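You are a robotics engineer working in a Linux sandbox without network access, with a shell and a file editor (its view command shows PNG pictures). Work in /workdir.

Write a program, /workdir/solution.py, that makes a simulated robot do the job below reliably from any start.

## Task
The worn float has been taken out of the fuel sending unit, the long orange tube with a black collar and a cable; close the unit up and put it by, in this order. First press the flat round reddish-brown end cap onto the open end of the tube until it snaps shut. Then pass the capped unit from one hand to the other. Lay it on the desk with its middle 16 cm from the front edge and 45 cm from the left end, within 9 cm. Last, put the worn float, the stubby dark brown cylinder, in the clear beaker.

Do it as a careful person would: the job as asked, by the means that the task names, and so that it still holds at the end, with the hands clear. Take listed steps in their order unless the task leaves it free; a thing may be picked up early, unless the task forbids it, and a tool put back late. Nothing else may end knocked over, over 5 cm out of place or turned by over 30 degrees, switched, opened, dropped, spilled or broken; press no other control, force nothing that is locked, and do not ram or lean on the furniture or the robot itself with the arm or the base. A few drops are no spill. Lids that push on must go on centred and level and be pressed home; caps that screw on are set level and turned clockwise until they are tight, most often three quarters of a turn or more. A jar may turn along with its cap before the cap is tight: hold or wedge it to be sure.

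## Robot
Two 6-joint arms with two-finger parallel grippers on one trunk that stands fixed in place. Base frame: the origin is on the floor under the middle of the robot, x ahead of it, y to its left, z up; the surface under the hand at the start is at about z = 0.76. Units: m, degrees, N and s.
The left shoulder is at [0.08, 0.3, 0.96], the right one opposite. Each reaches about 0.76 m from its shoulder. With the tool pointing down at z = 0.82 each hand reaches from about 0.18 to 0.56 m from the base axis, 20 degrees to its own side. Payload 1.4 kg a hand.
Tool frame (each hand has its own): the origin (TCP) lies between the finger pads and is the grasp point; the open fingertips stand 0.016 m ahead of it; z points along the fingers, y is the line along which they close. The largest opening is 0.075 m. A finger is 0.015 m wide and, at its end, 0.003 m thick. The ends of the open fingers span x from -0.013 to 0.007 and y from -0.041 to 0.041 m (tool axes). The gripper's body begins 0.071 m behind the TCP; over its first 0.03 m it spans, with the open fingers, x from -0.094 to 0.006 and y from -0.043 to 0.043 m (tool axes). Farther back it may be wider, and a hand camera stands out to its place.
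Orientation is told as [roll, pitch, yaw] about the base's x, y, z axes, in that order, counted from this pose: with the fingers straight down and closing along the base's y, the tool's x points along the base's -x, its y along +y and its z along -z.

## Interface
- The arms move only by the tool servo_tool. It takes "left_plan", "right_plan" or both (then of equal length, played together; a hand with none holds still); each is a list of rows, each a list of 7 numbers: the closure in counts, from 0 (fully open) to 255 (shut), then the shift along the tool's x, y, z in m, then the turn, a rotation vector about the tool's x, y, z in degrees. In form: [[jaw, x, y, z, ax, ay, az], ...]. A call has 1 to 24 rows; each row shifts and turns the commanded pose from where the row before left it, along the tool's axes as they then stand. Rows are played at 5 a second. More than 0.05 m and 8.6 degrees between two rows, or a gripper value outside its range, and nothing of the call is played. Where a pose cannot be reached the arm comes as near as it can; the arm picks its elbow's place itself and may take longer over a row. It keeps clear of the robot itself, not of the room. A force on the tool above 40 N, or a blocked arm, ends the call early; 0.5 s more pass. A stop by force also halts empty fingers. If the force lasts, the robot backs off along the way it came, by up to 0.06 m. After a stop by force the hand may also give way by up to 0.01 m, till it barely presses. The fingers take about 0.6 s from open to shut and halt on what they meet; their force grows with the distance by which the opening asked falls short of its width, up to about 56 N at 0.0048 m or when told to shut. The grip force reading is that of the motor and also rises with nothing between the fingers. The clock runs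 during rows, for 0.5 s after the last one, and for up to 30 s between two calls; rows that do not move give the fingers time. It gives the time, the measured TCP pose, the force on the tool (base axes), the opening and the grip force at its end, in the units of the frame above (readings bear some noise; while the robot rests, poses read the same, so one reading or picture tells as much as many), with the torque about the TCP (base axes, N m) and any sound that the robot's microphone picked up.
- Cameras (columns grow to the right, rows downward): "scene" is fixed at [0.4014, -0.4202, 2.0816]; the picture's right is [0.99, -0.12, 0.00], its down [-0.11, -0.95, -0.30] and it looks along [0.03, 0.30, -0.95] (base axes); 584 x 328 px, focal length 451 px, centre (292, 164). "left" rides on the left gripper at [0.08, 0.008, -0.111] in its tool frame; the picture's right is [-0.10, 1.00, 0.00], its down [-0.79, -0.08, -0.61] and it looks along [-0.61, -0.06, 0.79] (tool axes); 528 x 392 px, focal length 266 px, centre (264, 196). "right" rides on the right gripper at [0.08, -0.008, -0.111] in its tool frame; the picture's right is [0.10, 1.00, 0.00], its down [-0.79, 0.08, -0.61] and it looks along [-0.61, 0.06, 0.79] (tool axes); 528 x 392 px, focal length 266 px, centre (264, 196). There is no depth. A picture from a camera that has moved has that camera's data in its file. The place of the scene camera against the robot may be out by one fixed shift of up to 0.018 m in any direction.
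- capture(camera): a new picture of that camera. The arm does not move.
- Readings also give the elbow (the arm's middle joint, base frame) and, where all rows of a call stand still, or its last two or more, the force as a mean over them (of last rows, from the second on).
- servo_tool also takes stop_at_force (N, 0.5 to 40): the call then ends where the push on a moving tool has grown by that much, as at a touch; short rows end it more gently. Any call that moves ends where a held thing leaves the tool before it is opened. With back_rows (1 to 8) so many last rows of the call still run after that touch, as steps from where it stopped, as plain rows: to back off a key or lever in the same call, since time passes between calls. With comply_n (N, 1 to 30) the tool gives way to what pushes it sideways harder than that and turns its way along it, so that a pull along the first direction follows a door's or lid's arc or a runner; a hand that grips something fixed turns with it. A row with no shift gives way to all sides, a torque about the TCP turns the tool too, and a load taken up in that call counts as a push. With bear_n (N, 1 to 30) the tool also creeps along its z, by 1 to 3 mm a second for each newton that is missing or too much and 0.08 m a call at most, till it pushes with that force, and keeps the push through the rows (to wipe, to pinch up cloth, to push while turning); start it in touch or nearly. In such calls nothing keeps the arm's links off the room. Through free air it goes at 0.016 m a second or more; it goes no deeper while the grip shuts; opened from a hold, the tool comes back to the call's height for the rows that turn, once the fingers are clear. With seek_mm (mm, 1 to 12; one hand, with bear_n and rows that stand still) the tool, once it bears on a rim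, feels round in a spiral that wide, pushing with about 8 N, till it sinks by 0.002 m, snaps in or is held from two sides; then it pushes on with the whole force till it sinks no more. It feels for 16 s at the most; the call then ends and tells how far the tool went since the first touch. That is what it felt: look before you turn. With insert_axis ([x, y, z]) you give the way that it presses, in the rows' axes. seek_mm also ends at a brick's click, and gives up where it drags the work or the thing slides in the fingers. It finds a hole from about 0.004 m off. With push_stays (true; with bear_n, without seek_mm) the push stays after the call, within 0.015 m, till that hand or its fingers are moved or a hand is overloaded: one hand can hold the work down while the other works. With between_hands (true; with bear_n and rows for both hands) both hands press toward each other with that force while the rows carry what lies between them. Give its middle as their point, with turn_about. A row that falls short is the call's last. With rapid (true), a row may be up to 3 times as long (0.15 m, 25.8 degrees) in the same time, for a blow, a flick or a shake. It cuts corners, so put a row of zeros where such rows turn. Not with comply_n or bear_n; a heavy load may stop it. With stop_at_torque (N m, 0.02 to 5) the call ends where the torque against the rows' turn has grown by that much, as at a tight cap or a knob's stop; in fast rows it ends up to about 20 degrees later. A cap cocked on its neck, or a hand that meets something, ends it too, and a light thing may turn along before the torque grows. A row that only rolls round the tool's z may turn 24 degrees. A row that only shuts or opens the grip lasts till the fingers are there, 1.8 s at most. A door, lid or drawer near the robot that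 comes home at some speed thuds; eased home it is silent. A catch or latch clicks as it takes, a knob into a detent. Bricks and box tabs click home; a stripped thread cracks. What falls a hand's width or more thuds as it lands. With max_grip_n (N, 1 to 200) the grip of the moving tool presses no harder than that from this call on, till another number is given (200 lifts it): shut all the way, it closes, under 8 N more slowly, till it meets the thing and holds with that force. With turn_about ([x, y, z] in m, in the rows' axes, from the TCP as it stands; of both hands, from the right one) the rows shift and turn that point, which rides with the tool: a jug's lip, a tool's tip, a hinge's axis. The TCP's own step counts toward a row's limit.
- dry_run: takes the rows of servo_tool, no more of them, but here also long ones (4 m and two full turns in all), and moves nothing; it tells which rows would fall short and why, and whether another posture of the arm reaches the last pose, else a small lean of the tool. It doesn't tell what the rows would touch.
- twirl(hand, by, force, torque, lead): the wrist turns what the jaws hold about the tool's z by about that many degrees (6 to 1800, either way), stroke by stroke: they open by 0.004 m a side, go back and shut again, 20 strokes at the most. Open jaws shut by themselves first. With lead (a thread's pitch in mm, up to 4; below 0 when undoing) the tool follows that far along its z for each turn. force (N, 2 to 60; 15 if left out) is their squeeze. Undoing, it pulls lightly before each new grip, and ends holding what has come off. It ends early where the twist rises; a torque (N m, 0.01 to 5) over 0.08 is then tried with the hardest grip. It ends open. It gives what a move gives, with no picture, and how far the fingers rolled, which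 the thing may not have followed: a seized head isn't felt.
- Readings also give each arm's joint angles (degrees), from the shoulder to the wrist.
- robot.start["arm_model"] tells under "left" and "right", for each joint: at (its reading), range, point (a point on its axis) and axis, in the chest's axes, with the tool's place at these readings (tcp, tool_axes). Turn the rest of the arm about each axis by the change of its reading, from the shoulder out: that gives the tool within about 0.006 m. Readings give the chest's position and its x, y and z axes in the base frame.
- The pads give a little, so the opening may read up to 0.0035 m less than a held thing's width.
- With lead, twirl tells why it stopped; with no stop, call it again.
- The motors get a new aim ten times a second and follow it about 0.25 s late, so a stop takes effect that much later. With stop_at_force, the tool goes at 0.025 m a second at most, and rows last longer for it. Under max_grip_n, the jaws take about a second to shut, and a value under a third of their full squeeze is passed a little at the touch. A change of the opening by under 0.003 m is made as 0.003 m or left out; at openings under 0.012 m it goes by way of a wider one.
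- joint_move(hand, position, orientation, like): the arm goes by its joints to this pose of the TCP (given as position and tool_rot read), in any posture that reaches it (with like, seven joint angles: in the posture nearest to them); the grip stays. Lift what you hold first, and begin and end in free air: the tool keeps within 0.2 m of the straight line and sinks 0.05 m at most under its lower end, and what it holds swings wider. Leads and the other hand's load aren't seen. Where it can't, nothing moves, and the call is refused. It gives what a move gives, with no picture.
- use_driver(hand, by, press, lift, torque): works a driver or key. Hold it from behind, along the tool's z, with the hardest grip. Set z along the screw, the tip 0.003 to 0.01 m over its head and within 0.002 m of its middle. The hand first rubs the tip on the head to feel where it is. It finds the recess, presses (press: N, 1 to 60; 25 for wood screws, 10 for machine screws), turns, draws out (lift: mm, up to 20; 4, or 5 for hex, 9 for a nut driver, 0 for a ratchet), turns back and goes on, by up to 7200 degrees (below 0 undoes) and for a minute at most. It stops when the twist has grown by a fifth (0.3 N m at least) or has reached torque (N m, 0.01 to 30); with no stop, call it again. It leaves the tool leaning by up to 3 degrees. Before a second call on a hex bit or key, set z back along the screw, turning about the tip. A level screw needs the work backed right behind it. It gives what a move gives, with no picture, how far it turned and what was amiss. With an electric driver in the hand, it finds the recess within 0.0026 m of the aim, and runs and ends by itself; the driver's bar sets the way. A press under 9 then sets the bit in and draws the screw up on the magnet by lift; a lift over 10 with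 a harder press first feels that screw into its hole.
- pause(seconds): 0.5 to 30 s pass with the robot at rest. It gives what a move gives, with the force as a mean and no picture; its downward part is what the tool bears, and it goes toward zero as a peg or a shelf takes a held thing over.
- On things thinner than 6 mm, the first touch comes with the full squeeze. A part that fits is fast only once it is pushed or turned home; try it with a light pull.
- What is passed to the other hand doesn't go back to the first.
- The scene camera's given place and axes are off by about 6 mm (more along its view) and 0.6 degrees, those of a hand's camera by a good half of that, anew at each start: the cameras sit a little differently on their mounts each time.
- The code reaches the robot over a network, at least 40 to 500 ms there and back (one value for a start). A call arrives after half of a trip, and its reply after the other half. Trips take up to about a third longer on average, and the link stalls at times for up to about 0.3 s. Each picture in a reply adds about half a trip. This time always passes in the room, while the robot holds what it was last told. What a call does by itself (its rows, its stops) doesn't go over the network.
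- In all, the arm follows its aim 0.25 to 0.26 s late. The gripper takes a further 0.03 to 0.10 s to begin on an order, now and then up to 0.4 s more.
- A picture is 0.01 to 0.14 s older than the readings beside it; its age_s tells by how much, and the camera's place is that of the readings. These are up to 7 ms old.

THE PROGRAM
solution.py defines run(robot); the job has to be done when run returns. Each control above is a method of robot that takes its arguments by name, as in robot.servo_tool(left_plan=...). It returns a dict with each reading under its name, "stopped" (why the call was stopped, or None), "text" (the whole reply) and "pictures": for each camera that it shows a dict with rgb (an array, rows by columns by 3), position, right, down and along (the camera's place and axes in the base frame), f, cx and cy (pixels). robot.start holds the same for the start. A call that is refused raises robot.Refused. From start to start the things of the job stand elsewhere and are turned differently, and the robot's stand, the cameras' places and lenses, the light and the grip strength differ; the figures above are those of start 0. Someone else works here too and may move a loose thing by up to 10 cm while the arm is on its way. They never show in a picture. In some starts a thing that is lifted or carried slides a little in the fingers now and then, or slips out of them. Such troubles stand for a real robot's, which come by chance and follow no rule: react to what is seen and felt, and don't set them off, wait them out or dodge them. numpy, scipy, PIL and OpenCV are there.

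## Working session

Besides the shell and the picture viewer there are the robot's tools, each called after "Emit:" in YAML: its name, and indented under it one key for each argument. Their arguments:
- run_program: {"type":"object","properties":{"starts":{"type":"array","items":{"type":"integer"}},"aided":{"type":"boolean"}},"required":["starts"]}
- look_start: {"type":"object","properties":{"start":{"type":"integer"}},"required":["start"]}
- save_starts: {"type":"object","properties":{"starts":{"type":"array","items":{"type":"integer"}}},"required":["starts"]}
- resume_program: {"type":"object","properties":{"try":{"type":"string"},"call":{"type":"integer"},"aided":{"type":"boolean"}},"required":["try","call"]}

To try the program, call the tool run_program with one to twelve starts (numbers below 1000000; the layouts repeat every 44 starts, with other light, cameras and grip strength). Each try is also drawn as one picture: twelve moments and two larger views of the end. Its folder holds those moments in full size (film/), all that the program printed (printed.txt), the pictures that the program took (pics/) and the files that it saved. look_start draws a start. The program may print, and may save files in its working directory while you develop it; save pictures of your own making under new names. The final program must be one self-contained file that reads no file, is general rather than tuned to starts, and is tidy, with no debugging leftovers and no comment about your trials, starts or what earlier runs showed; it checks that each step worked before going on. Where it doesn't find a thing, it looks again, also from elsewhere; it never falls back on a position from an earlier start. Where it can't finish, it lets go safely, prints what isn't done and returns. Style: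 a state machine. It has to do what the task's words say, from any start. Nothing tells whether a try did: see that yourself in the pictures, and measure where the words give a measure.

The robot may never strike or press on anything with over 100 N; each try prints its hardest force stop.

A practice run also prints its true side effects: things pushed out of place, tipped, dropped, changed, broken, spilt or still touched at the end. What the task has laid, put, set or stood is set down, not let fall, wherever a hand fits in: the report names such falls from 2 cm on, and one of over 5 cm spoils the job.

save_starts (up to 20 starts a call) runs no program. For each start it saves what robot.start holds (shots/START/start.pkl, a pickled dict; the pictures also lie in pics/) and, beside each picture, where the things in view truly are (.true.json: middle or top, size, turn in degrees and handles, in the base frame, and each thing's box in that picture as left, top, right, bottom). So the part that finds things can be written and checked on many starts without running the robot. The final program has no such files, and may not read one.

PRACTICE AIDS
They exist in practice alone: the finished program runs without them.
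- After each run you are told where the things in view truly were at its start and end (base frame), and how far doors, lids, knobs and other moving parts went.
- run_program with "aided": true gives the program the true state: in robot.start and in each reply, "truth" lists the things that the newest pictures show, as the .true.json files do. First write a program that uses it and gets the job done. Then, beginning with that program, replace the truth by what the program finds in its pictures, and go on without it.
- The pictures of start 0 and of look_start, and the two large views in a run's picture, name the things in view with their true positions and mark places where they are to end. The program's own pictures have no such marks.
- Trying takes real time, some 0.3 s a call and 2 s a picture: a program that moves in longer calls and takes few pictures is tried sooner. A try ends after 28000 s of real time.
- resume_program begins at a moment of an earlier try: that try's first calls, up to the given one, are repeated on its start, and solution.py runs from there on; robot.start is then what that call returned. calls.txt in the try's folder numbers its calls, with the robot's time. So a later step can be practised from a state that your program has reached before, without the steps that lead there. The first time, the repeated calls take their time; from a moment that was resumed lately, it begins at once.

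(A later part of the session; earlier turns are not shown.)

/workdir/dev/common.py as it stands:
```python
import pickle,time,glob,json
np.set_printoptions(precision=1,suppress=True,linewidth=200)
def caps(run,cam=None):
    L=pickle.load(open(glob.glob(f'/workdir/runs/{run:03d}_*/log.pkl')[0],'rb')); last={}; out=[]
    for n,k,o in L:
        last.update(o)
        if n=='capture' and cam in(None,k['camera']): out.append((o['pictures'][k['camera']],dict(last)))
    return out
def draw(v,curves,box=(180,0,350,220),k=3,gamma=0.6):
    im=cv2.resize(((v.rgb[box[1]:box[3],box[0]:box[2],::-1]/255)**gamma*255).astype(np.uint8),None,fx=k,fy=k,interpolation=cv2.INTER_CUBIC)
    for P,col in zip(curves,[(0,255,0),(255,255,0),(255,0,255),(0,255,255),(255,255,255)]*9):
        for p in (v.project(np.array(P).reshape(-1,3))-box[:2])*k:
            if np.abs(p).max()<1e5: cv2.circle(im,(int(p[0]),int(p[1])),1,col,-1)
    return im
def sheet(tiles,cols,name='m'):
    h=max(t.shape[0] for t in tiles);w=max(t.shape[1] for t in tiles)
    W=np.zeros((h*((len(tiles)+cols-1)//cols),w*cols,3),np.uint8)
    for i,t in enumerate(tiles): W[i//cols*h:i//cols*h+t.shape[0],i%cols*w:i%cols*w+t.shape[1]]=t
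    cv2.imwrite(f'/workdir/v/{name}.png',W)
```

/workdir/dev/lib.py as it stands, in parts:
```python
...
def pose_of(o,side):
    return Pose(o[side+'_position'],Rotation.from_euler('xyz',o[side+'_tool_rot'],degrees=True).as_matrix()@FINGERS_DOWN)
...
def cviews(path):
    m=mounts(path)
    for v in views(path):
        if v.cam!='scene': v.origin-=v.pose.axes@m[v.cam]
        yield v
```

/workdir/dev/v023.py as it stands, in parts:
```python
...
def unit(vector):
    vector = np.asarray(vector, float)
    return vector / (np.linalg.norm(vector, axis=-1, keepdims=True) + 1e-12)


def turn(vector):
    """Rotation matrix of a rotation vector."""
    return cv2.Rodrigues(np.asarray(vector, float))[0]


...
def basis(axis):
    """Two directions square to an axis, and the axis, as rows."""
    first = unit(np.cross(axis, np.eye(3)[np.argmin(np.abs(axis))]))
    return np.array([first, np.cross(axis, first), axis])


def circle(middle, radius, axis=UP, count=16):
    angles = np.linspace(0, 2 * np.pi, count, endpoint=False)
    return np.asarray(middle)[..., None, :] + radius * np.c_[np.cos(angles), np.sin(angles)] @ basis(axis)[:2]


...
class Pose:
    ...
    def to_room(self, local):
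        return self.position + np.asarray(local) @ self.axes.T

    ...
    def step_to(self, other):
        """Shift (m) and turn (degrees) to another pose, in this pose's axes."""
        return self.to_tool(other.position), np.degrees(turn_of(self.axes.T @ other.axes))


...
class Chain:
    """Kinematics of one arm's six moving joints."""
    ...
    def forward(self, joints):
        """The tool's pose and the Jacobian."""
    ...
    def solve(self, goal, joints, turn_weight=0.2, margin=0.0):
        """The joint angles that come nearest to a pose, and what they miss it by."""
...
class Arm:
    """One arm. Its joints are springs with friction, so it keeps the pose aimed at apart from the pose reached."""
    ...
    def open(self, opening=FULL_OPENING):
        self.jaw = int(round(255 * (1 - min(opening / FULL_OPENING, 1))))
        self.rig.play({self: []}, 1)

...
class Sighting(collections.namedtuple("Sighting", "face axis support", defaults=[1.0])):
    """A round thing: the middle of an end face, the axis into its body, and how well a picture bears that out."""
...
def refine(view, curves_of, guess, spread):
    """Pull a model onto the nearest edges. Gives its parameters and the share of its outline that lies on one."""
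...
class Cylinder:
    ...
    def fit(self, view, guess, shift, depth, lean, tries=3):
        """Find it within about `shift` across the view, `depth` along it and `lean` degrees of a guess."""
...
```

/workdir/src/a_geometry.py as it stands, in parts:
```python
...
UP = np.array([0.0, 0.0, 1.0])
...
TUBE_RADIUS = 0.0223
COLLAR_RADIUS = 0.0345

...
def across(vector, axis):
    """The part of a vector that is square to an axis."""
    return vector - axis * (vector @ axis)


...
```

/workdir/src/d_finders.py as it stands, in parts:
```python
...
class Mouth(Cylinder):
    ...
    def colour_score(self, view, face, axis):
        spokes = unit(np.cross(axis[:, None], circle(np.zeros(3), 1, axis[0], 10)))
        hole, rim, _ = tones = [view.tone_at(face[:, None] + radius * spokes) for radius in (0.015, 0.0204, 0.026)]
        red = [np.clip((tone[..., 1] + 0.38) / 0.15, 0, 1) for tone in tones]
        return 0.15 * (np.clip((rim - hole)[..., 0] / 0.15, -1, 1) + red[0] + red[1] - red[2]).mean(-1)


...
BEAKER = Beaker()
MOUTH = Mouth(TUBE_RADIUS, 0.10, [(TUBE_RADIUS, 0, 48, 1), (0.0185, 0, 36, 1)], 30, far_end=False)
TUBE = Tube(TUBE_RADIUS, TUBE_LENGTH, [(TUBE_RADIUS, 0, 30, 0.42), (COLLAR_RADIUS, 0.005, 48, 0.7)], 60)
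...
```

```bash
cd /workdir; sed -n '/cap in hand/,$p' runs/024_start7/notes.txt | cut -c1-150; echo; sed -n '1,8p;/hand_over/,/put_float/p' runs/024_start4/notes.txt | cut -c1-130 | head -34; grep -h "in hand" runs/024_*/notes.txt | cut -c1-150
```

```text
[17] cap in hand 0.0436 <[2.2 1.8 7.9] [0.376 0.003 0.927] 1.00> <[1.4 0.5 8.6] [ 0.395 -0.008 0.918] 0.87>
[18] STATE take_unit
[21] unit (12, 15) 0.15 <[501.5 190.6 795.4] [-0.998 -0.025 -0.065] 0.84> [ 4.5 0.2 -3.2]
[23] unit (12, 15) 0.07 <[501.9 184.3 795.2] [-0.997 -0.025 -0.067] 0.90> [ 0.3 -6.3 -0.2]
[25] unit (12, 15) 0.03 <[501.7 182.1 795.2] [-0.998 -0.024 -0.066] 0.85> [-0.2 -2.1 0. ]
[32] unit in left <[-55.7 -0.6 3.5] [ 0.978 -0.007 -0.21 ] 0.54> -0.5927
[32] STATE brace_unit
[32] brace reach True
[36] unit in left <[-52.4 -2. 2.9] [ 0.996 0.003 -0.088] 0.50> 33.8386
[36] mouth by left [0.388 0.091 1. ] [ 0.381 0.653 -0.655]
[36] STATE press_cap
[37] settled 0.07 [-1.1 0.1 -1.6]
[38] cap <[ 0.9 0.5 10.5] [0.392 0.005 0.92 ] 0.82>
[38] mouth <[385.4 91.9 991. ] [ 0.441 0.717 -0.539] 0.83> moved [-22. 3.8 6.3] off [-23. 1.9 74.1] [-0.7 -1.9]
[40] settled 0.03 [-0.1 -1.2 -2. ]
[41] cap <[ 1.2 -0. 10.4] [0.386 0.009 0.923] 0.77>
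[41] mouth <[384.1 88.8 991.7] [ 0.442 0.708 -0.55 ] 0.82> moved [ 1.2 -0.5 -3.1] off [-1.6 0.6 26.7] [ 0.6 -0.1]
[42] settled 0.014 [-0.231 -0.903 -0.842]
[44] trimmed [-0.431 -0.203 0.258]
[45] mouth <[385. 89.8 992. ] [ 0.436 0.695 -0.571] 0.85> moved [-1. -0.3 0.9] off [-1. -0.5 15.4] [1.5 0.4]
[47] settled 0.004 [ 0.392 -0.13 1.105]
[48] trimmed [-0.008 0.27 0.605]
[49] mouth <[384.2 87.9 988.3] [ 0.431 0.677 -0.596] 0.70> moved [ 4.2 -0.3 0.5] off [ 4.8 -0.4 4.7] [1.8 0.2]
[50] push 3 [0.469 0.227 0.851] [0.373 0.072 1.003]
[51] push 6 [0.469 0.225 0.852] [0.374 0.072 1.003]
[52] push 9 [0.469 0.225 0.852] [0.373 0.073 1.002]
[53] push 12 [0.469 0.224 0.853] [0.373 0.073 1.002]
[54] push 15 [0.469 0.224 0.853] [0.373 0.073 1.001]
[55] push 18 [0.468 0.223 0.854] [0.373 0.073 1.001]
[56] push 21 [0.468 0.222 0.854] [0.373 0.073 1. ]
[57] push 24 [0.468 0.221 0.855] [0.372 0.073 0.998]
[58] push 27 [0.468 0.221 0.855] [0.372 0.074 0.995]
[59] push 30 [0.468 0.219 0.856] [0.372 0.074 0.994]

[0] STATE survey
[2] goal [0.477 0.041 0.76 ] 0.4184 <[540.7 196.6 797.7] [-0.996 0.052 -0.065] 0.60> [('cap', array([ 0.4522, -0.0488, 0.7698])), 
[2] STATE take_cap
[5] close cap 0.14 <[450.1 -42.3 767.4] [-0.016 -0.034 -0.999] 0.89> [-2.1 6.5 -2.4]
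[7] close cap 0.06 <[453.5 -42.1 767.1] [-0.033 -0.023 -0.999] 0.83> [ 3.4 0.2 -0.3]
[9] close cap 0.018 <[454.2 -40.5 767.7] [-0.03 -0.01 -1. ] 0.91> [0.7 1.6 0.6]
[14] touch [-1.4 -1.1 -2.6]
[19] cap in hand 0.0432 <[-3.6 3.7 11.5] [0.506 0.015 0.862] 1.00> <[-4.7 0.5 12.5] [ 0.53 -0.004 0.848] 0.94>
[62] STATE hand_over
[64] unit in left <[-61.9 -0.8 2.8] [ 0.995 -0.005 -0.096] 0.56> 34.7051
[66] unit in left <[-62.4 -1.2 2.7] [ 0.996 -0.004 -0.093] 0.56> 2.7374
[68] unit by right 0.09 <[512. 93.9 947. ] [-0.986 -0.162 0.031] 0.73> [-4.3 4.6 0.1]
[71] unit by right 0.045 <[513.3 92.6 948.1] [-0.988 -0.152 0.032] 0.66> [ 1.3 -1.3 1. ]
[79] TEXT ["left hand out of reach, approached as far as the arm can: row 1 (row 1: the arm can't take that pose from this posture
[81] STATE lay_unit
[82] unit in right <[-103.5 1.7 33.8] [ 0.912 -0.017 -0.41 ] 0.80> 3.9733
[84] unit in right <[-100.5 1. 36.5] [ 0.875 0.005 -0.484] 0.69> 8.0878
[87] lower [-0.012 -0.009 0.009] [-9.4, -7.3, 10.5]
[88] lower [-0.01 -0.008 0.009] [-8.9, -9.6, 14.3]
[89] lower [-0.008 -0.006 0.009] [-10.7, -11.8, 17.4]
[90] lower [-0.006 -0.005 0.008] [-10.2, -13.1, 21.8]
[91] TEXT ["right hand out of reach, approached as far as the arm can: row 1 (row 1: the arm can't take that pose from this postur
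[94] laid <[549. 5.5 796.9] [-0.997 -0.071 -0.023] 0.57> [-0.01 -0.041 0.035]
[94] STATE take_float
[97] close float 0.14 <[362.9 -50.4 781.4] [-0.036 0.051 -0.998] 0.89> [-11.3 24.5 -8.6]
[100] close float 0.06 <[367.2 -54. 784.7] [-0.038 0.045 -0.998] 0.74> [ 4.4 -3.6 3.3]
[103] close float 0.018 <[347.6 68.6 795.5] [ 0.028 -0.158 -0.987] 0.70> [-19.7 122.6 10.8]
[106] close float 0.14 None None
[111] close float 0.14 <[364.9 -57.4 785.8] [-0.052 0.056 -0.997] 0.94> [-9.3 19.4 -4.2]
[114] close float 0.06 <[367.9 -56.8 785.1] [-0.043 0.04 -0.998] 0.80> [ 3. 0.6 -0.7]
[117] close float 0.018 None None
[120] close float 0.14 <[363.3 -49.6 783. ] [-0.048 0.054 -0.997] 0.84> [-4.5 7.2 -2.1]
[123] close float 0.06 <[366.8 -52.5 785.7] [-0.021 0.046 -0.999] 0.75> [ 3.5 -2.9 2.7]
[126] close float 0.018 None None
[19] cap in hand 0.0438 <[2.4 0.4 8.8] [0.379 0.005 0.925] 1.00> <[ 1. -0.1 9.5] [0.431 0. 0.902] 0.93>
[114] float in hand 0.0306 <[-3.1 0.5 6.3] [0.367 0.002 0.93 ] 1.00> <[-9.1 0.4 13.9] [0.364 0.006 0.931] 0.82>
[18] cap in hand 0.0435 <[-1.9 1.8 9.7] [0.367 0.011 0.93 ] 1.00> <[-2.4 0.6 9.8] [ 0.392 -0.009 0.92 ] 0.95>
[101] float in hand 0.0309 <[-4.5 1.6 6.8] [0.362 0.007 0.932] 1.00> <[-7.9 0.5 9.8] [0.34 0.009 0.94 ] 0.86>
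[17] cap in hand 0.0437 <[2.5 0.8 8.3] [0.381 0.01 0.924] 1.00> <[2.4 0.5 8.1] [ 0.35 -0.004 0.937] 0.92>
[103] float in hand 0.0309 <[-5.8 0.3 7.3] [0.357 0. 0.934] 1.00> <[-8.2 0.5 9.5] [ 0.307 -0.031 0.951] 0.73>
[19] cap in hand 0.0432 <[-3.6 3.7 11.5] [0.506 0.015 0.862] 1.00> <[-4.7 0.5 12.5] [ 0.53 -0.004 0.848] 0.94>
[228] float in hand 0.0303 <[ 1.4 1.8 -8.7] [0.386 0.023 0.922] 1.00> <[ 0.6 0.8 -7.8] [0.347 0.076 0.935] 0.80>
[18] cap in hand 0.044 <[-1.9 -1. 9.1] [ 0.37 -0.005 0.929] 1.00> <[-1.1 0.2 8.9] [0.352 0.004 0.936] 0.93>
[99] float in hand 0.0306 <[-4. 0.2 7.1] [0.36 0.002 0.933] 1.00> <[-4. -0. 5.8] [ 0.28 -0. 0.96] 0.77>
[18] cap in hand 0.0436 <[-2.2 -0.2 9.5] [0.368 0.002 0.93 ] 1.00> <[-2.2 0.1 9.5] [0.386 0.003 0.922] 0.92>
[108] float in hand 0.0304 <[-3.8 -0.6 7.1] [0.362 0.003 0.932] 1.00> <[-6. 0.8 7. ] [ 0.42 -0.01 0.907] 0.85>
[17] cap in hand 0.0436 <[2.2 1.8 7.9] [0.376 0.003 0.927] 1.00> <[1.4 0.5 8.6] [ 0.395 -0.008 0.918] 0.87>
[17] cap in hand 0.0437 <[5.1 0.6 8.5] [0.384 0.005 0.923] 1.00> <[4.9 0.4 8. ] [0.435 0.005 0.901] 0.93>
[106] float in hand 0.0307 <[-5.8 0.4 6.2] [0.358 0. 0.934] 1.00> <[-7.4 0.5 6.3] [0.335 0.015 0.942] 0.86>
```

```bash
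cd /workdir; python3 dev/show.py 5 180 0 350 220 1.8 024_start7:38,41,45,49,60 024_start4:100,103 024_start1:114 024_start5:99 024_start3:103
```

```text
(no output)
```

View /workdir/v/m.png

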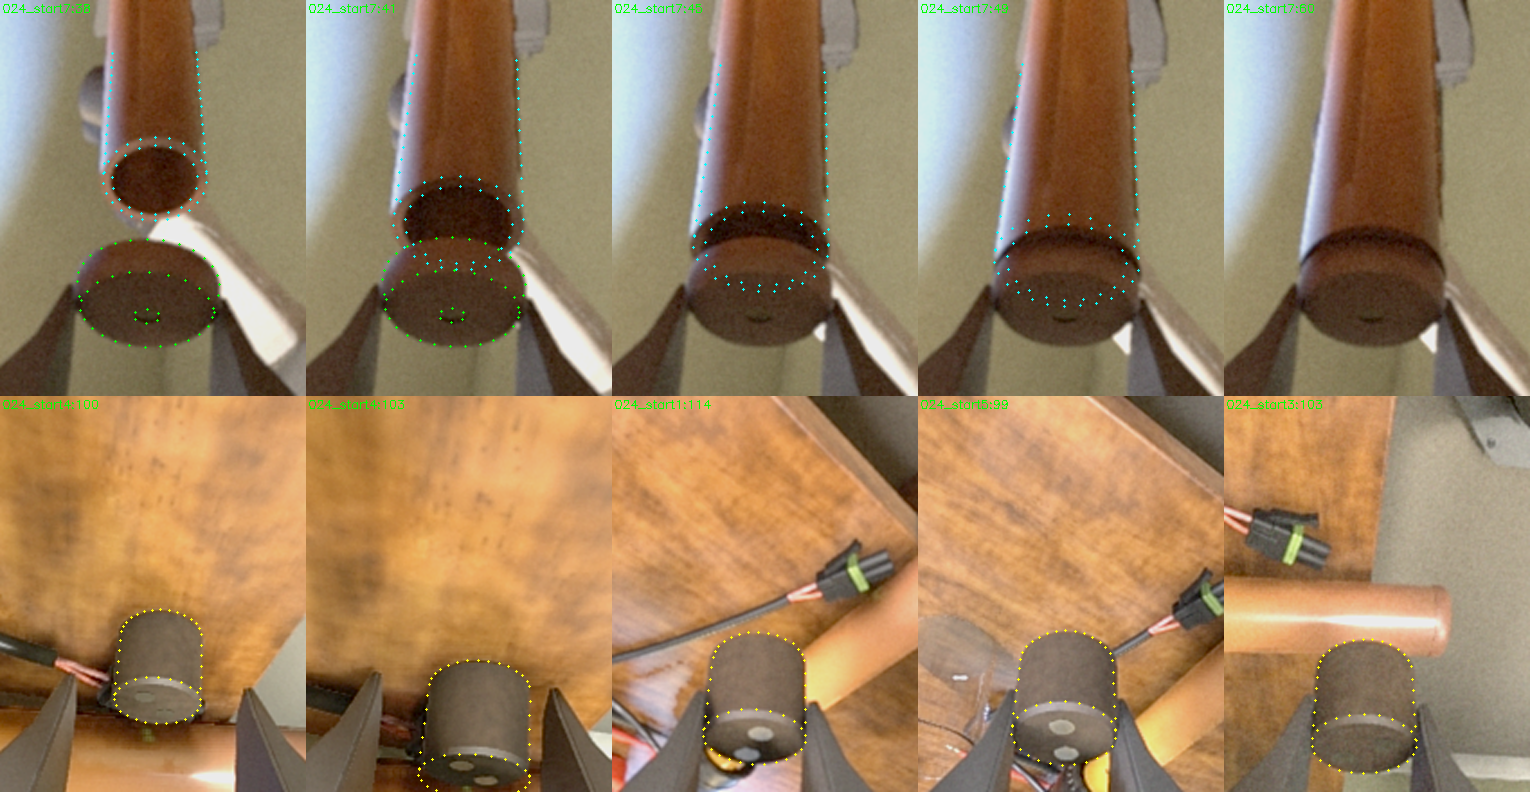

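```bash
cd /workdir; cat >> dev/lib.py <<'E'
def fits(path,name):
    F=pickle.load(open(glob.glob(f'/workdir/runs/{path}/fits.pkl')[0],'rb')); V={v.call:v for v in cviews(path)}
    for f in F:
        if f[1]==name and f[0] in V:
            v=V[f[0]]; v.clear=f[6].astype(np.float32); v.tensors={}
            yield v,Sighting(*f[3]),Sighting(*f[4]),f[5]
E
cat > dev/t10.py <<'E'
exec(open('/workdir/dev/lib.py').read())
def ring_fit(v,f,r):
    ways=basis(unit(f.face-v.origin)); sp=circle(np.zeros(3),1,f.axis,96)
    def cv(p): return f.face+(p@ways)[...,None,:]+r*sp, np.cross(f.axis,sp)
    p,s=refine(v,cv,np.zeros(3),[.003,.003,.01]); return p[2]*1e3,s
for run in ['023*']+[f'024_start{s}' for s in range(1,9)]:
    print(run,'in ',*['%5.1f/%.2f'%ring_fit(v,f,.0185) for v,f,_,_ in fits(run,'MOUTH')],' out',*['%5.1f/%.2f'%ring_fit(v,f,.0223) for v,f,_,_ in list(fits(run,'MOUTH'))[:2]],' cap',*['%.1f'%(np.linalg.norm(f.face-v.origin)*1e3) for v,f,_,_ in list(fits(run,'CAP'))[-3:]])
E
python3 dev/t10.py; for s in 1 2 3 4 5 6 8; do grep -h "mouth <" runs/024_start$s/notes.txt | sed 's/.*\] \(0\.[0-9]*\|1.00\)> /\1 /; s/moved//; s/off.*\] \[/[/' | tr '\n' '|'; echo; done
```

```text
023* in    0.0/1.00  -0.5/1.00   1.1/0.92 -25.2/1.00  out  -0.2/0.97   0.6/0.91  cap 144.5 145.5 145.5
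024_start1 in    1.0/0.59  -3.5/0.96  -0.6/1.00   1.0/0.67  out  -0.5/0.68  -2.0/0.89  cap 140.3 141.9 141.4
024_start2 in   -0.2/1.00  -1.1/1.00   3.5/0.73  -9.3/0.73  out   0.5/0.90   0.4/1.00  cap 147.4 148.1 148.1
024_start3 in    1.9/1.00  -0.4/1.00   0.7/0.78 -25.4/1.00  out  -1.4/0.92   0.8/0.91  cap 139.8 140.7 140.9
024_start4 in    0.4/1.00  -0.4/0.96  -0.7/0.94  -0.2/0.07  out  -0.0/0.97   0.2/0.89  cap 151.3 151.6 151.7
024_start5 in  -19.1/0.71  -0.8/1.00   1.1/0.79 -18.8/0.90  out   0.6/0.74   0.3/0.97  cap 148.8 150.0 149.9
024_start6 in    1.9/1.00  -0.2/1.00   0.5/0.74 -25.0/1.00  out  -0.8/0.95   0.9/0.84  cap 145.1 146.4 146.5
024_start7 in   -0.8/1.00  -3.4/1.00  -6.4/0.78 -25.1/1.00  out  -4.1/0.83  -2.6/0.84  cap 144.6 146.6 146.1
024_start8 in   -0.8/1.00  -0.4/1.00   3.4/0.86 -24.5/1.00  out  -1.4/0.80   0.5/1.00  cap 136.6 138.1 137.2
0.62  [-6. 0.8 29.4] [-6.1 -1.4]|0.86  [ 3.4 -3.6 -16.9] [7.9 1.2]|0.88  [ 4. -1.1 -2.5] [2.5 0.3]|0.85  [ 1.7 -0.4 -0.2] [0.3 0.9]|
0.89  [ 4.2 -5.4 6.7] [-0.9 -0.3]|0.97  [-1. 0.4 0.4] [ 0.3 -0.1]|0.93  [-0.2 1. 0.3] [ 0.1 -0.4]|0.80  [ 0.7 -0.4 2.5] [-1.2 -0.4]|
0.94  [-17.9 -6.6 -4.1] [-2. 1.4]|0.91  [1. 1.1 1. ] [0.3 0.3]|0.87  [0.6 1. 0.6] [0.1 0.4]|0.73  [ 1.5 -0.6 2.5] [-0.7 0.6]|
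0.97  [1.7 2.7 3.8] [ 2.6 -1.7]|0.94  [-1.1 1.3 -0.6] [-0.5 0.1]|0.94  [-0.2 -0.7 0.1] [0.2 0.1]|0.84  [ 2.4 -0.9 1. ] [-0.4 0.7]|
0.59  [-17.9 18.3 8. ] [ 2.5 -2.2]|0.96  [ 15.3 1. -11.8] [-6.6 -0.3]|0.90  [-0.2 -2.4 -1.5] [0.3 0. ]|0.73  [1.3 0.6 2.7] [-0.8 -0.6]|
0.94  [ -5.3 -13.5 -3.4] [1. 2.9]|0.91  [-0.8 1. 0.8] [1.4 0.6]|0.89  [ 0.1 -0.3 -0.4] [-0.1 0.4]|0.73  [ 1.1 -2.1 2.8] [-0.6 0.2]|
0.85  [-6.3 1.3 1.4] [-1.2 3.3]|0.96  [ 3. -3.5 -5. ] [ 2.7 -0.6]|0.94  [-0.5 0.5 0. ] [-0.3 0.4]|0.71  [1.6 0.5 3.2] [-1. 0.4]|
```

```bash
cd /workdir; a=$(for s in 1 5 8; do echo -n "024_start$s:$(grep -h 'mouth <' runs/024_start$s/notes.txt | head -2 | sed 's/^\[\([0-9]*\)\].*/\1/' | paste -sd,) "; done); python3 dev/show.py 6 180 0 350 160 1.5 $a
```

```text
(no output)
```

View /workdir/v/m.png

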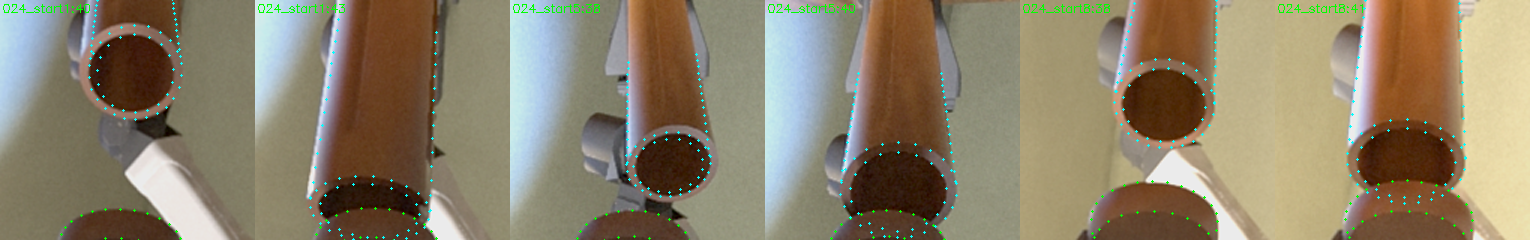

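```bash
cd /workdir; python3 - <<'E'
s=open('src/d_finders.py').read()
s=s.replace('''(0.015, 0.0204, 0.026)]''','''(0.0165, 0.0204, 0.026)]''')
s=s.replace('''        return 0.15 * (np.clip((rim - hole)[..., 0] / 0.15, -1, 1) + red[0] + red[1] - red[2]).mean(-1)
''','''        return 0.1 * (2 * np.clip((rim - hole)[..., 0] / 0.25, -1, 1) + red[0] + red[1] - red[2]).mean(-1)

    def centred_on_hole(self, view, found):
        """Highlights shift the outer edges, so the distance is taken from the edge of the hole alone."""
        spokes = circle(np.zeros(3), BORE_RADIUS, found.axis, 96)
        face, support = refine(view, lambda shift: (found.face + shift[..., None, :] + spokes,
                                                    np.cross(found.axis, spokes)), np.zeros(3), [0.008] * 3)
        return found._replace(face=found.face + face) if support > 0.85 and np.linalg.norm(face) < 0.008 else found
'''.replace("face, support = refine","offset, support = refine").replace("found.face + face)","found.face + offset)").replace("norm(face)","norm(offset)"))
s=s.replace("[(TUBE_RADIUS, 0, 48, 1), (0.0185, 0, 36, 1)], 30,","[(TUBE_RADIUS, 0, 20, 1), (BORE_RADIUS, 0, 72, 1)], 26,")
open('src/d_finders.py','w').write(s)
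s=open('src/a_geometry.py').read()
s=s.replace("COLLAR_RADIUS =","BORE_RADIUS = 0.0185\nCOLLAR_RADIUS =")
open('src/a_geometry.py','w').write(s)
E
cat > dev/t10.py <<'E'
exec(open('/workdir/dev/lib.py').read())
rng=np.random.default_rng(1)
for run in ['023*']+[f'024_start{s}' for s in range(1,9)]:
    X=list(fits(run,'MOUTH')); ref=X[2][1]; out=[]
    F=np.array([unit(across(-UP,ref.axis)),unit(np.cross(UP,ref.axis)),ref.axis])
    for k in range(6):
        f=MOUTH.fit(X[0][0],Sighting(ref.face+rng.normal(size=3)*.014,unit(ref.axis+rng.normal(size=3)*.06)),.018,.018,5); out.append(f'{np.linalg.norm(f.face-ref.face)*1e3:.0f}/{f.support:.2f}')
    for v,_,g,a in X[:2]:
        f=MOUTH.centred_on_hole(v,MOUTH.fit(v,ref,.006,.006,3)); out+=[(F@(f.face-ref.face)*1e3).round(1),np.degrees(F@f.axis)[:2].round(1)]
    print(run,*out)
E
python3 dev/t10.py
```

```text
023* 2/0.92 2/0.92 2/0.92 2/0.92 2/0.95 2/0.91 [ 1.3  1.4 -0.1] [-0.1 -0. ] [ 0.6  0.5 -0.5] [-0.3  0.1]
024_start1 3/0.95 3/0.95 3/0.95 3/0.95 3/0.94 3/0.88 [2.3 1.6 1.3] [-0.  -0.2] [-0.8  0.8  1.1] [-0.2  0.1]
024_start2 2/0.93 2/0.93 2/0.93 2/0.93 2/0.93 2/0.93 [ 1.3 -1.4 -0.8] [-0.2  0. ] [ 0.9 -1.1 -0.9] [-0.5 -0. ]
024_start3 3/0.97 3/0.97 3/0.97 3/0.97 3/0.97 3/0.97 [-2.5 -2.1 -0.4] [ 0.1 -0.1] [-0.5 -1.  -0.8] [-0.4 -0.1]
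024_start4 2/0.97 2/0.97 2/0.97 2/0.97 2/0.97 2/0.97 [ 1.1 -0.5  0.8] [-0.3 -0.2] [ 0.5  0.8 -0.2] [-0.4  0. ]
024_start5 4/1.00 4/1.00 4/1.00 4/1.00 4/1.00 4/1.00 [-3.9  1.4  2.3] [-0.4 -0.1] [0.6 2.3 1. ] [-0.6 -0.1]
024_start6 1/0.94 1/0.95 1/0.95 1/0.95 1/0.95 1/0.95 [-0.2 -0.7  0.6] [-0.1 -0.2] [0.  0.3 0.3] [-0.  -0.1]
024_start7 6/0.93 6/0.93 6/0.93 6/0.94 6/0.93 6/0.93 [ 3.8  0.1 -2.4] [ 1.3 -1. ] [ 4.  -0.3 -3.4] [ 1.3 -0.9]
024_start8 6/0.88 6/0.88 6/0.88 6/0.89 6/0.87 6/0.88 [-1.6  2.8  3.4] [-2.2  0.8] [ 0.9 -0.4 -0.3] [-0.3 -0.1]
```

```bash
cd /workdir; sed -n '/take_float/,$p' runs/024_start4/notes.txt | cut -c1-100 | tail -14; python3 dev/show.py 4 0 0 528 328 0.7 "024_start4:$(grep 'close beaker' runs/024_start4/notes.txt | sed 's/^\[\([0-9]*\)\].*/\1/' | tail -2| paste -sd,),$(grep capture runs/024_start4/calls.txt | tail -2 | cut -d' ' -f1 | paste -sd,)"
```

```text
[192] close float 0.14 <[366.8 -46.6 782.1] [-0.038 0.049 -0.998] 0.82> [-1.5 14.2 -7.9]
[195] close float 0.06 <[263.1 221.4 770.1] [ 0.019 -0.157 -0.987] 0.79> [-103.6 268.1 -12. ]
[198] close float 0.14 None None
[201] close float 0.14 <[376.3 -49.7 778.6] [ 0. 0.038 -0.999] 0.82> [-87.9 91.1 -11.4]
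[204] close float 0.14 <[367.4 -48.3 783.6] [-0.051 0.048 -0.998] 0.82> [-8.8 1.4 4.9]
[207] close float 0.06 <[369.7 -49.8 785.7] [-0.025 0.048 -0.999] 0.69> [ 2.3 -1.4 2.2]
[210] close float 0.018 None None
[213] close float 0.14 <[369.3 -54.7 781.3] [-0.027 0.036 -0.999] 0.91> [-0.4 -4.9 -4.4]
[216] close float 0.06 <[371. -56.1 787.3] [-0.032 0.064 -0.997] 0.75> [ 1.7 -1.4 6. ]
[219] close float 0.018 <[372.1 -52.6 785.8] [-0.035 0.04 -0.999] 0.70> [ 1. 3.4 -1.5]
[228] float in hand 0.0303 <[ 1.4 1.8 -8.7] [0.386 0.023 0.922] 1.00> <[ 0.6 0.8 -7.8] [0.347 0.076 
[228] STATE put_float
[230] close beaker 0.11 <[ 504. -114.4 849.1] [-0.009 0. -1. ] 0.70> [-0.2 12.5 -4.9]
[233] close beaker 0.05 <[ 503.7 -114.6 853.3] [-0.026 -0.019 -0.999] 0.66> [-0.3 -0.3 4.2]
```

View /workdir/v/m.png

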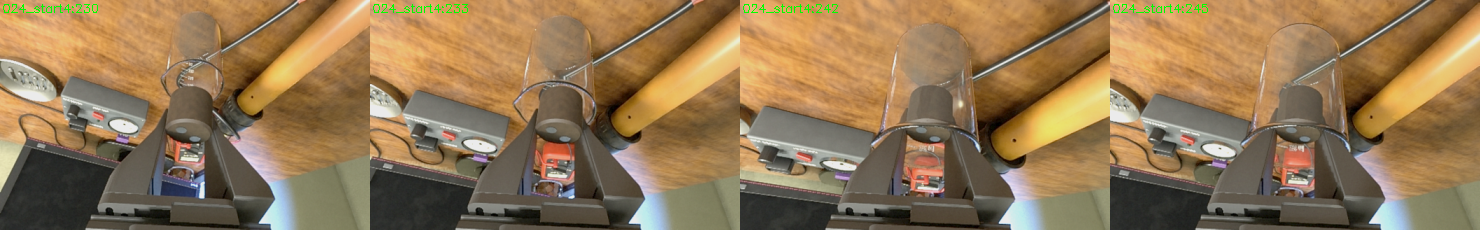

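```bash
cd /workdir; cat > dev/tr.py <<'E'
import sys,pickle,glob,numpy as np
d=glob.glob(f'/workdir/runs/{sys.argv[1]}')[0]; L=pickle.load(open(d+'/log.pkl','rb'))
for i in range(len(L))[int(sys.argv[3]):int(sys.argv[4]) or None]:
    n,k,o,t=L[i]
    for h in {'l':['left'],'r':['right'],'b':['left','right']}[sys.argv[2]]:
        if h+'_position' in o:
            P=np.array(k.get(h+'_plan',[[0]*7])); print(i,h[0],len(P),int(P[-1,0]),(P[:,1:4].sum(0)*1e3).round().astype(int),(np.array(o[h+'_position'])*1e3).round(1),o[h+'_grip_width'],np.round(o[h+'_contact_force']).astype(int),np.delete(np.round(o[h+'_joint angles']),2).astype(int))
E
python3 dev/tr.py 024_start4 r 218 227;  python3 dev/tr.py 024_start4 r 234 245; for s in 1 2 3 5 6 8; do python3 dev/tr.py 024_start$s r -6 -3; grep 'close beaker' runs/024_start$s/notes.txt | tail -1 | cut -c1-50; done
```

```text
218 r 1 78 [ 2  5 -7] [372.9 -69.2 781.1] 0.0517 [-3 -2  0] [ 34  34 108  26  75 -48]
220 r 1 78 [-4 -7 33] [376.  -64.2 776. ] 0.0519 [-7 -8 14] [ 35  36 106  26  75 -46]
221 r 1 78 [-2  3 -3] [375.8 -64.  776.4] 0.0519 [ 3 -3 12] [ 35  36 106  26  75 -46]
222 r 1 78 [-2  4 -3] [375.4 -63.6 776.7] 0.0517 [ 3 -3 10] [ 35  35 107  25  75 -47]
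223 r 1 78 [-2  5 -4] [374.9 -63.8 777.1] 0.0517 [ 4 -3  8] [ 35  34 108  24  76 -47]
224 r 1 78 [-7  0 -7] [374.8 -63.7 777.5] 0.0517 [ 4 -4  4] [ 36  34 108  24  76 -47]
225 r 1 255 [0 0 0] [374.4 -48.1 778.3] 0.0303 [0 0 1] [ 37  34 109  21  74 -46]
226 r 2 255 [ -8   0 -18] [370.  -50.8 787.8] 0.0303 [ 0 -1 -3] [ 37  32 108  24  74 -46]
234 r 1 255 [-9  1 30] [ 507.7 -111.5  866. ] 0.0301 [-10  -4  -2] [23 42 74 44 91  2]
235 r 1 255 [ -1  -1 -15] [ 503.8 -113.5  867.6] 0.0301 [ 4  3 -3] [23 41 74 44 91  2]
236 r 4 255 [14  0 50] [ 514.9 -109.5  838.7] 0.0301 [3 2 3] [23 43 79 36 91  2]
237 r 1 255 [ 8  0 -7] [ 507.5 -113.   835. ] 0.0301 [3 1 1] [23 42 80 36 91  2]
238 r 1 255 [ 1  0 -8] [ 502.3 -115.3  833.5] 0.0301 [ 6  4 -1] [23 42 81 37 91  2]
239 r 1 255 [ -5   1 -11] [ 496.5 -117.9  840.1] 0.0301 [ 1  1 -2] [23 41 81 39 91  1]
240 r 6 255 [ 1  0 38] [ 506.6 -111.8  831.9] 0.0301 [-7 -3  6] [23 43 80 36 91  2]
241 r 2 255 [ 7 -2 -6] [ 506.9 -113.2  831.8] 0.0301 [-3  0  6] [23 42 81 35 91  2]
243 r 1 133 [0 0 0] [ 507.  -112.8  832. ] 0.0303 [-1 -1  7] [23 42 81 35 91  2]
244 r 6 133 [-28   0 -75] [ 496.1 -116.5  881. ] 0.0304 [-1 -1 -6] [23 40 72 50 91  2]
124 r 4 255 [15  0 17] [ 421.1 -200.7  839.2] 0.0306 [4 1 2] [ 15  20 115  24  89  -2]
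126 r 1 133 [0 0 0] [ 422.4 -199.2  839.7] 0.0344 [-1  0  1] [ 15  20 115  24  89  -2]
[118] close beaker 0.05 <[ 426.4 -198.3 847.8] [-0
109 r 1 255 [ 1 -1  1] [ 484.7 -364.6  843.3] 0.0309 [0 0 2] [-9 30 98 30 90  0]
111 r 1 133 [0 0 0] [ 484.7 -364.6  843.1] 0.0357 [0 0 2] [-9 30 98 30 90  0]
[105] close beaker 0.05 <[ 490.6 -365.1 851.8] [-0
111 r 2 255 [-7  0 -3] [ 468.5 -314.9  848.7] 0.0309 [ 2 -1  0] [ -2  26 103  30  91   2]
113 r 1 133 [0 0 0] [ 469.  -315.6  849.1] 0.0359 [-2 -1  0] [ -2  26 103  30  91   2]
[107] close beaker 0.05 <[ 474.3 -314.9 858. ] [ 0
108 r 4 255 [10  1 20] [ 509.2 -141.3  847.4] 0.0306 [0 0 1] [19 40 80 38 90 -1]
110 r 1 133 [0 0 0] [ 509.7 -140.9  847.6] 0.0356 [0 0 2] [19 40 80 38 90 -1]
[103] close beaker 0.05 <[ 516.5 -139.5 857.3] [ 0
116 r 3 255 [ 5  1 13] [ 482.2 -209.5  843. ] 0.0304 [-2  0  1] [12 31 96 32 90  1]
118 r 1 133 [0 0 0] [ 482.7 -209.2  842.9] 0.0356 [-2  0  1] [12 31 96 31 90  1]
[112] close beaker 0.05 <[ 490.1 -207.4 852.9] [ 0
117 r 2 255 [-7  0 -6] [ 425.8 -210.4  840. ] 0.0307 [-1 -1 -2] [ 14  21 113  25  90   0]
119 r 1 133 [0 0 0] [ 426.8 -210.3  840.5] 0.0355 [ 0 -1 -1] [ 14  21 113  25  90   0]
[110] close beaker 0.05 <[ 432.8 -208. 850.5] [ 0.
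```

```bash
cd /workdir; python3 dev/tr.py 024_start4 l 65 66; python3 dev/tr.py 024_start4 l 75 82;  python3 dev/tr.py 024_start4 r 83 97; python3 - <<'E'
exec(open('/workdir/dev/lib.py').read())
L=pickle.load(open('runs/024_start4/log.pkl','rb'))
for side in('left','right'):
    aim=pose_of(L[0][2],side)
    for i,(n,k,o,t) in enumerate(L[:100]):
        if side+'_plan' in k:
            for r in k[side+'_plan']: aim=Pose(aim.to_room(r[1:4]),aim.axes@turn(np.radians(r[4:])))
            if i>62: s,a=aim.step_to(pose_of(o,side)); print(side[0],i,(s*1e3).round(),a.round(1),end=' | ')
E
```

```text
65 l 18 255 [ 134 -117   -5] [455.3  75.8 946.6] 0.0426 [ 3  0 -3] [15 28 89 39 55 37]
75 l 1 0 [0 0 0] [455.3  75.7 947.2] 0.0426 [ 5  1 -3] [15 28 89 39 55 37]
76 l 1 0 [0 0 0] [455.2  75.7 947.2] 0.0426 [ 5  0 -3] [15 28 89 39 55 37]
79 l 1 0 [0 0 0] [454.8  76.7 946.3] 0.0745 [0 0 0] [15 28 89 39 55 37]
80 l 6 0 [   0    0 -100] [ 439.6  132.1 1033.4] 0.0745 [-3  0 -3] [ 8 23 75 64 53 29]
81 l 14 0 [ -36  415 -111] [223.4 517.3 980.6] 0.0745 [-2 -7 -3] [-54  10  94  76  90   2]
83 r 11 255 [ -21 -109   45] [437.3  30.1 826. ] 0.0428 [2 1 0] [34 40 93 16 76 35]
85 r 5 255 [ 23 -29  47] [438.   31.9 785.3] 0.0428 [ 2 -1  8] [34 44 97  6 78 38]
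86 r 1 255 [-6  4  3] [439.7  33.1 785. ] 0.0428 [-6 -6  8] [34 44 97  6 78 37]
87 r 2 255 [ 3 -4  6] [440.6  34.1 784.8] 0.0428 [-9 -7 10] [34 44 97  5 77 37]
88 r 2 255 [ 3 -4  6] [442.1  35.2 784.3] 0.0428 [ -9 -10  14] [34 44 97  4 77 37]
89 r 2 255 [ 3 -4  6] [443.9  37.1 784.2] 0.0428 [-11 -12  17] [34 45 97  4 77 37]
90 r 2 255 [ 3 -4  6] [446.5  38.8 784. ] 0.0428 [-10 -13  22] [34 45 97  3 76 37]
91 r 1 65 [0 0 0] [444.9  41.1 789.4] 0.0556 [ 0 -1  0] [34 45 96  3 74 38]
92 r 8 65 [   0    0 -150] [410.7 -30.2 868.2] 0.0558 [ 6  3 -2] [ 28  23 110  13  72  33]
93 r 17 65 [ -84 -435 -213] [ 230.3 -517.8  931. ] 0.0558 [-3  6 -2] [-52  11 104  64  90   3]
95 r 1 78 [0 0 0] [ 230.1 -518.7  931.2] 0.0517 [-1  2  0] [-52  11 104  64  91   3]
96 r 24 78 [-162  222  147] [ 392.5 -146.5  887.6] 0.0517 [-4  0  0] [ 19  19 104  50  62 -74]
l 65 [ 3. 20.  9.] [-3.5  1.1 -2.5] | l 79 [ 3. 21.  8.] [-3.6  1.2 -2.9] | l 80 [-2. -0.  6.] [-4.4  1.8 -3.7] | l 81 [ 15.   2. -36.] [-4.3  0.1 -1.5] | r 63 [ 2. -1.  1.] [ 0.4 -0.1 -0.8] | r 67 [ 4. -1. -2.] [ 0.2  0.4 -0. ] | r 69 [ 3. -3. -2.] [0.5 0.4 0. ] | r 70 [  2. -10.   1.] [0.9 0.4 0.8] | r 72 [ 1. -1. -2.] [ 0.   0.1 -0.1] | r 73 [  2. -11.   2.] [1.2 0.3 1. ] | r 74 [  1. -11.   2.] [1.1 0.2 0.8] | r 75 [  2. -11.   1.] [1.4 0.1 0.9] | r 76 [  1. -11.   1.] [1.4 0.1 0.9] | r 83 [ 17. -16.   1.] [2.3 3.  1.5] | r 85 [  8.  -6. -13.] [2.1 3.4 1.4] | r 86 [ 13.  -9. -15.] [2.5 4.3 2. ] | r 87 [  9.  -4. -20.] [2.2 4.  1.8] | r 88 [  4.   0. -24.] [1.7 3.9 1.9] | r 89 [ -0.   6. -29.] [1.1 3.7 1.9] | r 90 [ -6.  11. -33.] [0.1 3.4 2. ] | r 91 [ -6.  15. -36.] [-1.1  4.3  3.1] | r 92 [-13.  -1.   3.] [0.  4.1 3.1] | r 93 [-11.  15. -13.] [3.7 3.4 0.1] | r 95 [-11.  14. -13.] [3.9 3.3 0. ] | r 96 [  2. -13.  -5.] [-4.  -0.6  2.8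] | r 98 [-5. -9. -8.] [-4.1 -1.5  1.9] | r 99 [ 1. -7. -0.] [-4.8 -0.4  2.6] | 
```

```bash
cd /workdir; python3 - <<'E'
exec(open('/workdir/dev/lib.py').read())
for s in (1,2,6):
  L=pickle.load(open(f'runs/024_start{s}/log.pkl','rb'))
  for side in('left','right'):
    aim=pose_of(L[0][2],side); jaw=0; show=0; prev=''
    for i,(n,k,o,t) in enumerate(L):
        if side+'_plan' in k:
            for r in k[side+'_plan']: aim=Pose(aim.to_room(r[1:4]),aim.axes@turn(np.radians(r[4:])))
            d,a=aim.step_to(pose_of(o,side)); txt=f"{i} {(d*1e3).round().astype(int)} {a.round(1)} f{np.linalg.norm(o[side+'_contact_force']):.0f} |"
            if jaw==255 and r[0]<255: show=3; print('\n',s,side[0],prev,end=' ')
            if show: print(txt,end=' '); show-=1
            jaw=r[0]; prev=txt
E
```

```text
 1 l 74 [ 4 20  9] [-3.4  1.  -2.2] f5 | 86 [ 5 16  9] [-2.2  1.4 -1.9] f3 | 87 [1 6 6] [-0.8  0.6 -0.8] f3 | 88 [ 2 -1  1] [0.3 0.3 0.1] f7 | 
 1 r 68 [-2  0  0] [ 0.1 -0.5  0.2] f2 | 69 [-2  0  0] [ 0.1 -0.4  0.2] f1 | 70 [-3  0  4] [ 0.3 -0.6 -0. ] f3 | 72 [ 2 -2  1] [ 0.2 -0.2 -0.4] f0 | 
 1 r 97 [-26  31 -22] [-3.6 -1.6  0.8] f20 | 98 [-29  37 -21] [-5.2 -2.3  0.7] f19 | 99 [1 1 4] [-0.4  0.2  0.1] f4 | 100 [1 1 2] [-0.3 -0.3  0.2] f8 | 
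 1 r 124 [-5 -1 -4] [ 0.1 -1.4  0.1] f4 | 126 [-7  0 -4] [ 0.  -1.6  0. ] f1 | 127 [5 0 6] [-0.1  0.8  0. ] f5 | 129 [3 1 0] [-0.1  0.  -0. ] f8 | 
 2 l 61 [ 2 20  9] [-3.6  1.  -2.2] f3 | 73 [ 1 13  6] [-2.   0.7 -1.3] f3 | 74 [1 5 5] [-1.   0.4 -0.7] f6 | 75 [ 3  0 -1] [ 0.2  0.3 -0.2] f6 | 
 2 r 55 [-1  0  0] [ 0.1 -0.2  0.1] f3 | 56 [-1 -1 -1] [ 0.1 -0.2  0.1] f1 | 57 [-3  0  3] [ 0.2 -0.6  0.2] f5 | 59 [2 0 1] [ 0.3 -0.3 -0.2] f7 | 
 2 r 84 [ -4   7 -14] [-0.3  1.   1.1] f14 | 85 [ -5  12 -16] [-1.6  1.2  1.3] f3 | 86 [-2  1  2] [ 0.1 -0.2  0.1] f5 | 87 [2 2 0] [-0.3 -0.2 -0.2] f8 | 
 2 r 109 [-6  0 -6] [-0.  -0.9 -0.1] f2 | 111 [-6  0 -5] [-0.1 -0.9  0. ] f2 | 112 [5 0 6] [-0.1  1.1  0. ] f3 | 114 [2 0 0] [-0.2 -0.3  0.1] f5 | 
 6 l 63 [ 0 21 11] [-3.6  0.7 -1.9] f7 | 76 [ 1 18 10] [-2.4  1.2 -1.8] f5 | 77 [0 5 6] [-0.7  0.8 -0.9] f2 | 78 [ 2 -1  0] [ 0.2  0.2 -0.2] f5 | 
 6 r 57 [-2 -1 -1] [ 0.  -0.4 -0.1] f2 | 58 [-2 -1  0] [ 0.2 -0.4 -0.1] f2 | 59 [-2 -1  2] [ 0.3 -0.3 -0. ] f3 | 61 [ 3 -2  0] [ 0.3 -0.2 -1.1] f2 | 
 6 r 87 [ -6   9 -21] [0.  0.3 0.5] f12 | 88 [ -8  14 -23] [-1.   0.6  0.7] f2 | 89 [ 0 -1  6] [ 0.2 -0.5  0. ] f6 | 90 [1 1 2] [-0.1 -0.4 -0.1] f2 | 
 6 r 116 [-3 -1 -4] [ 0.1 -0.5 -0.1] f3 | 118 [-3 -1 -4] [ 0.1 -0.6 -0.2] f2 | 119 [ 5 -1  6] [ 0.   1.  -0.3] f4 | 121 [1 2 0] [-0.3 -0.3 -0. ] f2 | 
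```

```bash
cd /workdir; python3 - <<'E'
exec(open('/workdir/dev/lib.py').read())
for s in (1,2,3,5,6,8):
  L=pickle.load(open(f'runs/024_start{s}/log.pkl','rb')); print(s,end=' ')
  for side in('left','right'):
    aim=pose_of(L[0][2],side); ch=Chain(L[0][2],side)
    for i,(n,k,o,t) in enumerate(L):
        if side+'_plan' in k:
            for r in k[side+'_plan']: aim=Pose(aim.to_room(r[1:4]),aim.axes@turn(np.radians(r[4:])))
            p=pose_of(o,side)
            if r[0]==255 and len(k[side+'_plan'])>6 and (side,t) in(('left','take_unit'),('left','hand_over'),('right','lay_unit')) and p.position[2]>0.81:
                q=ch.solve(p,np.radians(o[side+'_joint angles'])[Chain.USED])[0]; qa=ch.solve(aim,q)[0]; J=ch.forward(q)[1]
                com=p.axes@([0,0,-.007] if side=='left' else [-.045,0,.012]); m=J.T@np.r_[UP,np.cross(com,UP)]/Arm.STIFFNESS
                print(side[0],'W%.1f'%((qa-q)@m/(m@m)),*([np.degrees(qa-q).round(1),np.degrees(m*4).round(1)] if s<3 else []),end=' | ')
  print()
E
```

```text
1 l W4.6 [ 0.2 -1.4 -1.6  0.1 -0.4  0. ] [ 0.  -1.1 -0.7  0.1 -0.9  0.3] | l W3.7 [ 0.2 -1.5 -1.  -1.1 -2.   0. ] [ 0.  -1.2 -0.8 -1.1 -2.4  0.7] | 
2 l W4.7 [ 0.1 -2.1 -0.6 -0.8 -0.5  0.4] [ 0.  -1.2 -0.7  0.1 -1.   0.3] | l W4.2 [ 0.3 -1.8 -0.2 -1.8 -2.2  0.3] [ 0.  -1.2 -0.8 -0.9 -2.4  0.7] | r W2.7 [ 0.3 -0.3 -1.3 -2.1 -0.2 -0.3] [ 0.  -1.3 -0.9 -2.6 -1.2 -0. ] | 
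3 l W3.9 | l W3.8 | r W2.5 | 
5 l W4.0 | l W3.7 | r W2.4 | 
6 l W4.1 | l W4.4 | r W2.3 | 
8 l W4.5 | l W4.1 | r W2.6 | 
```

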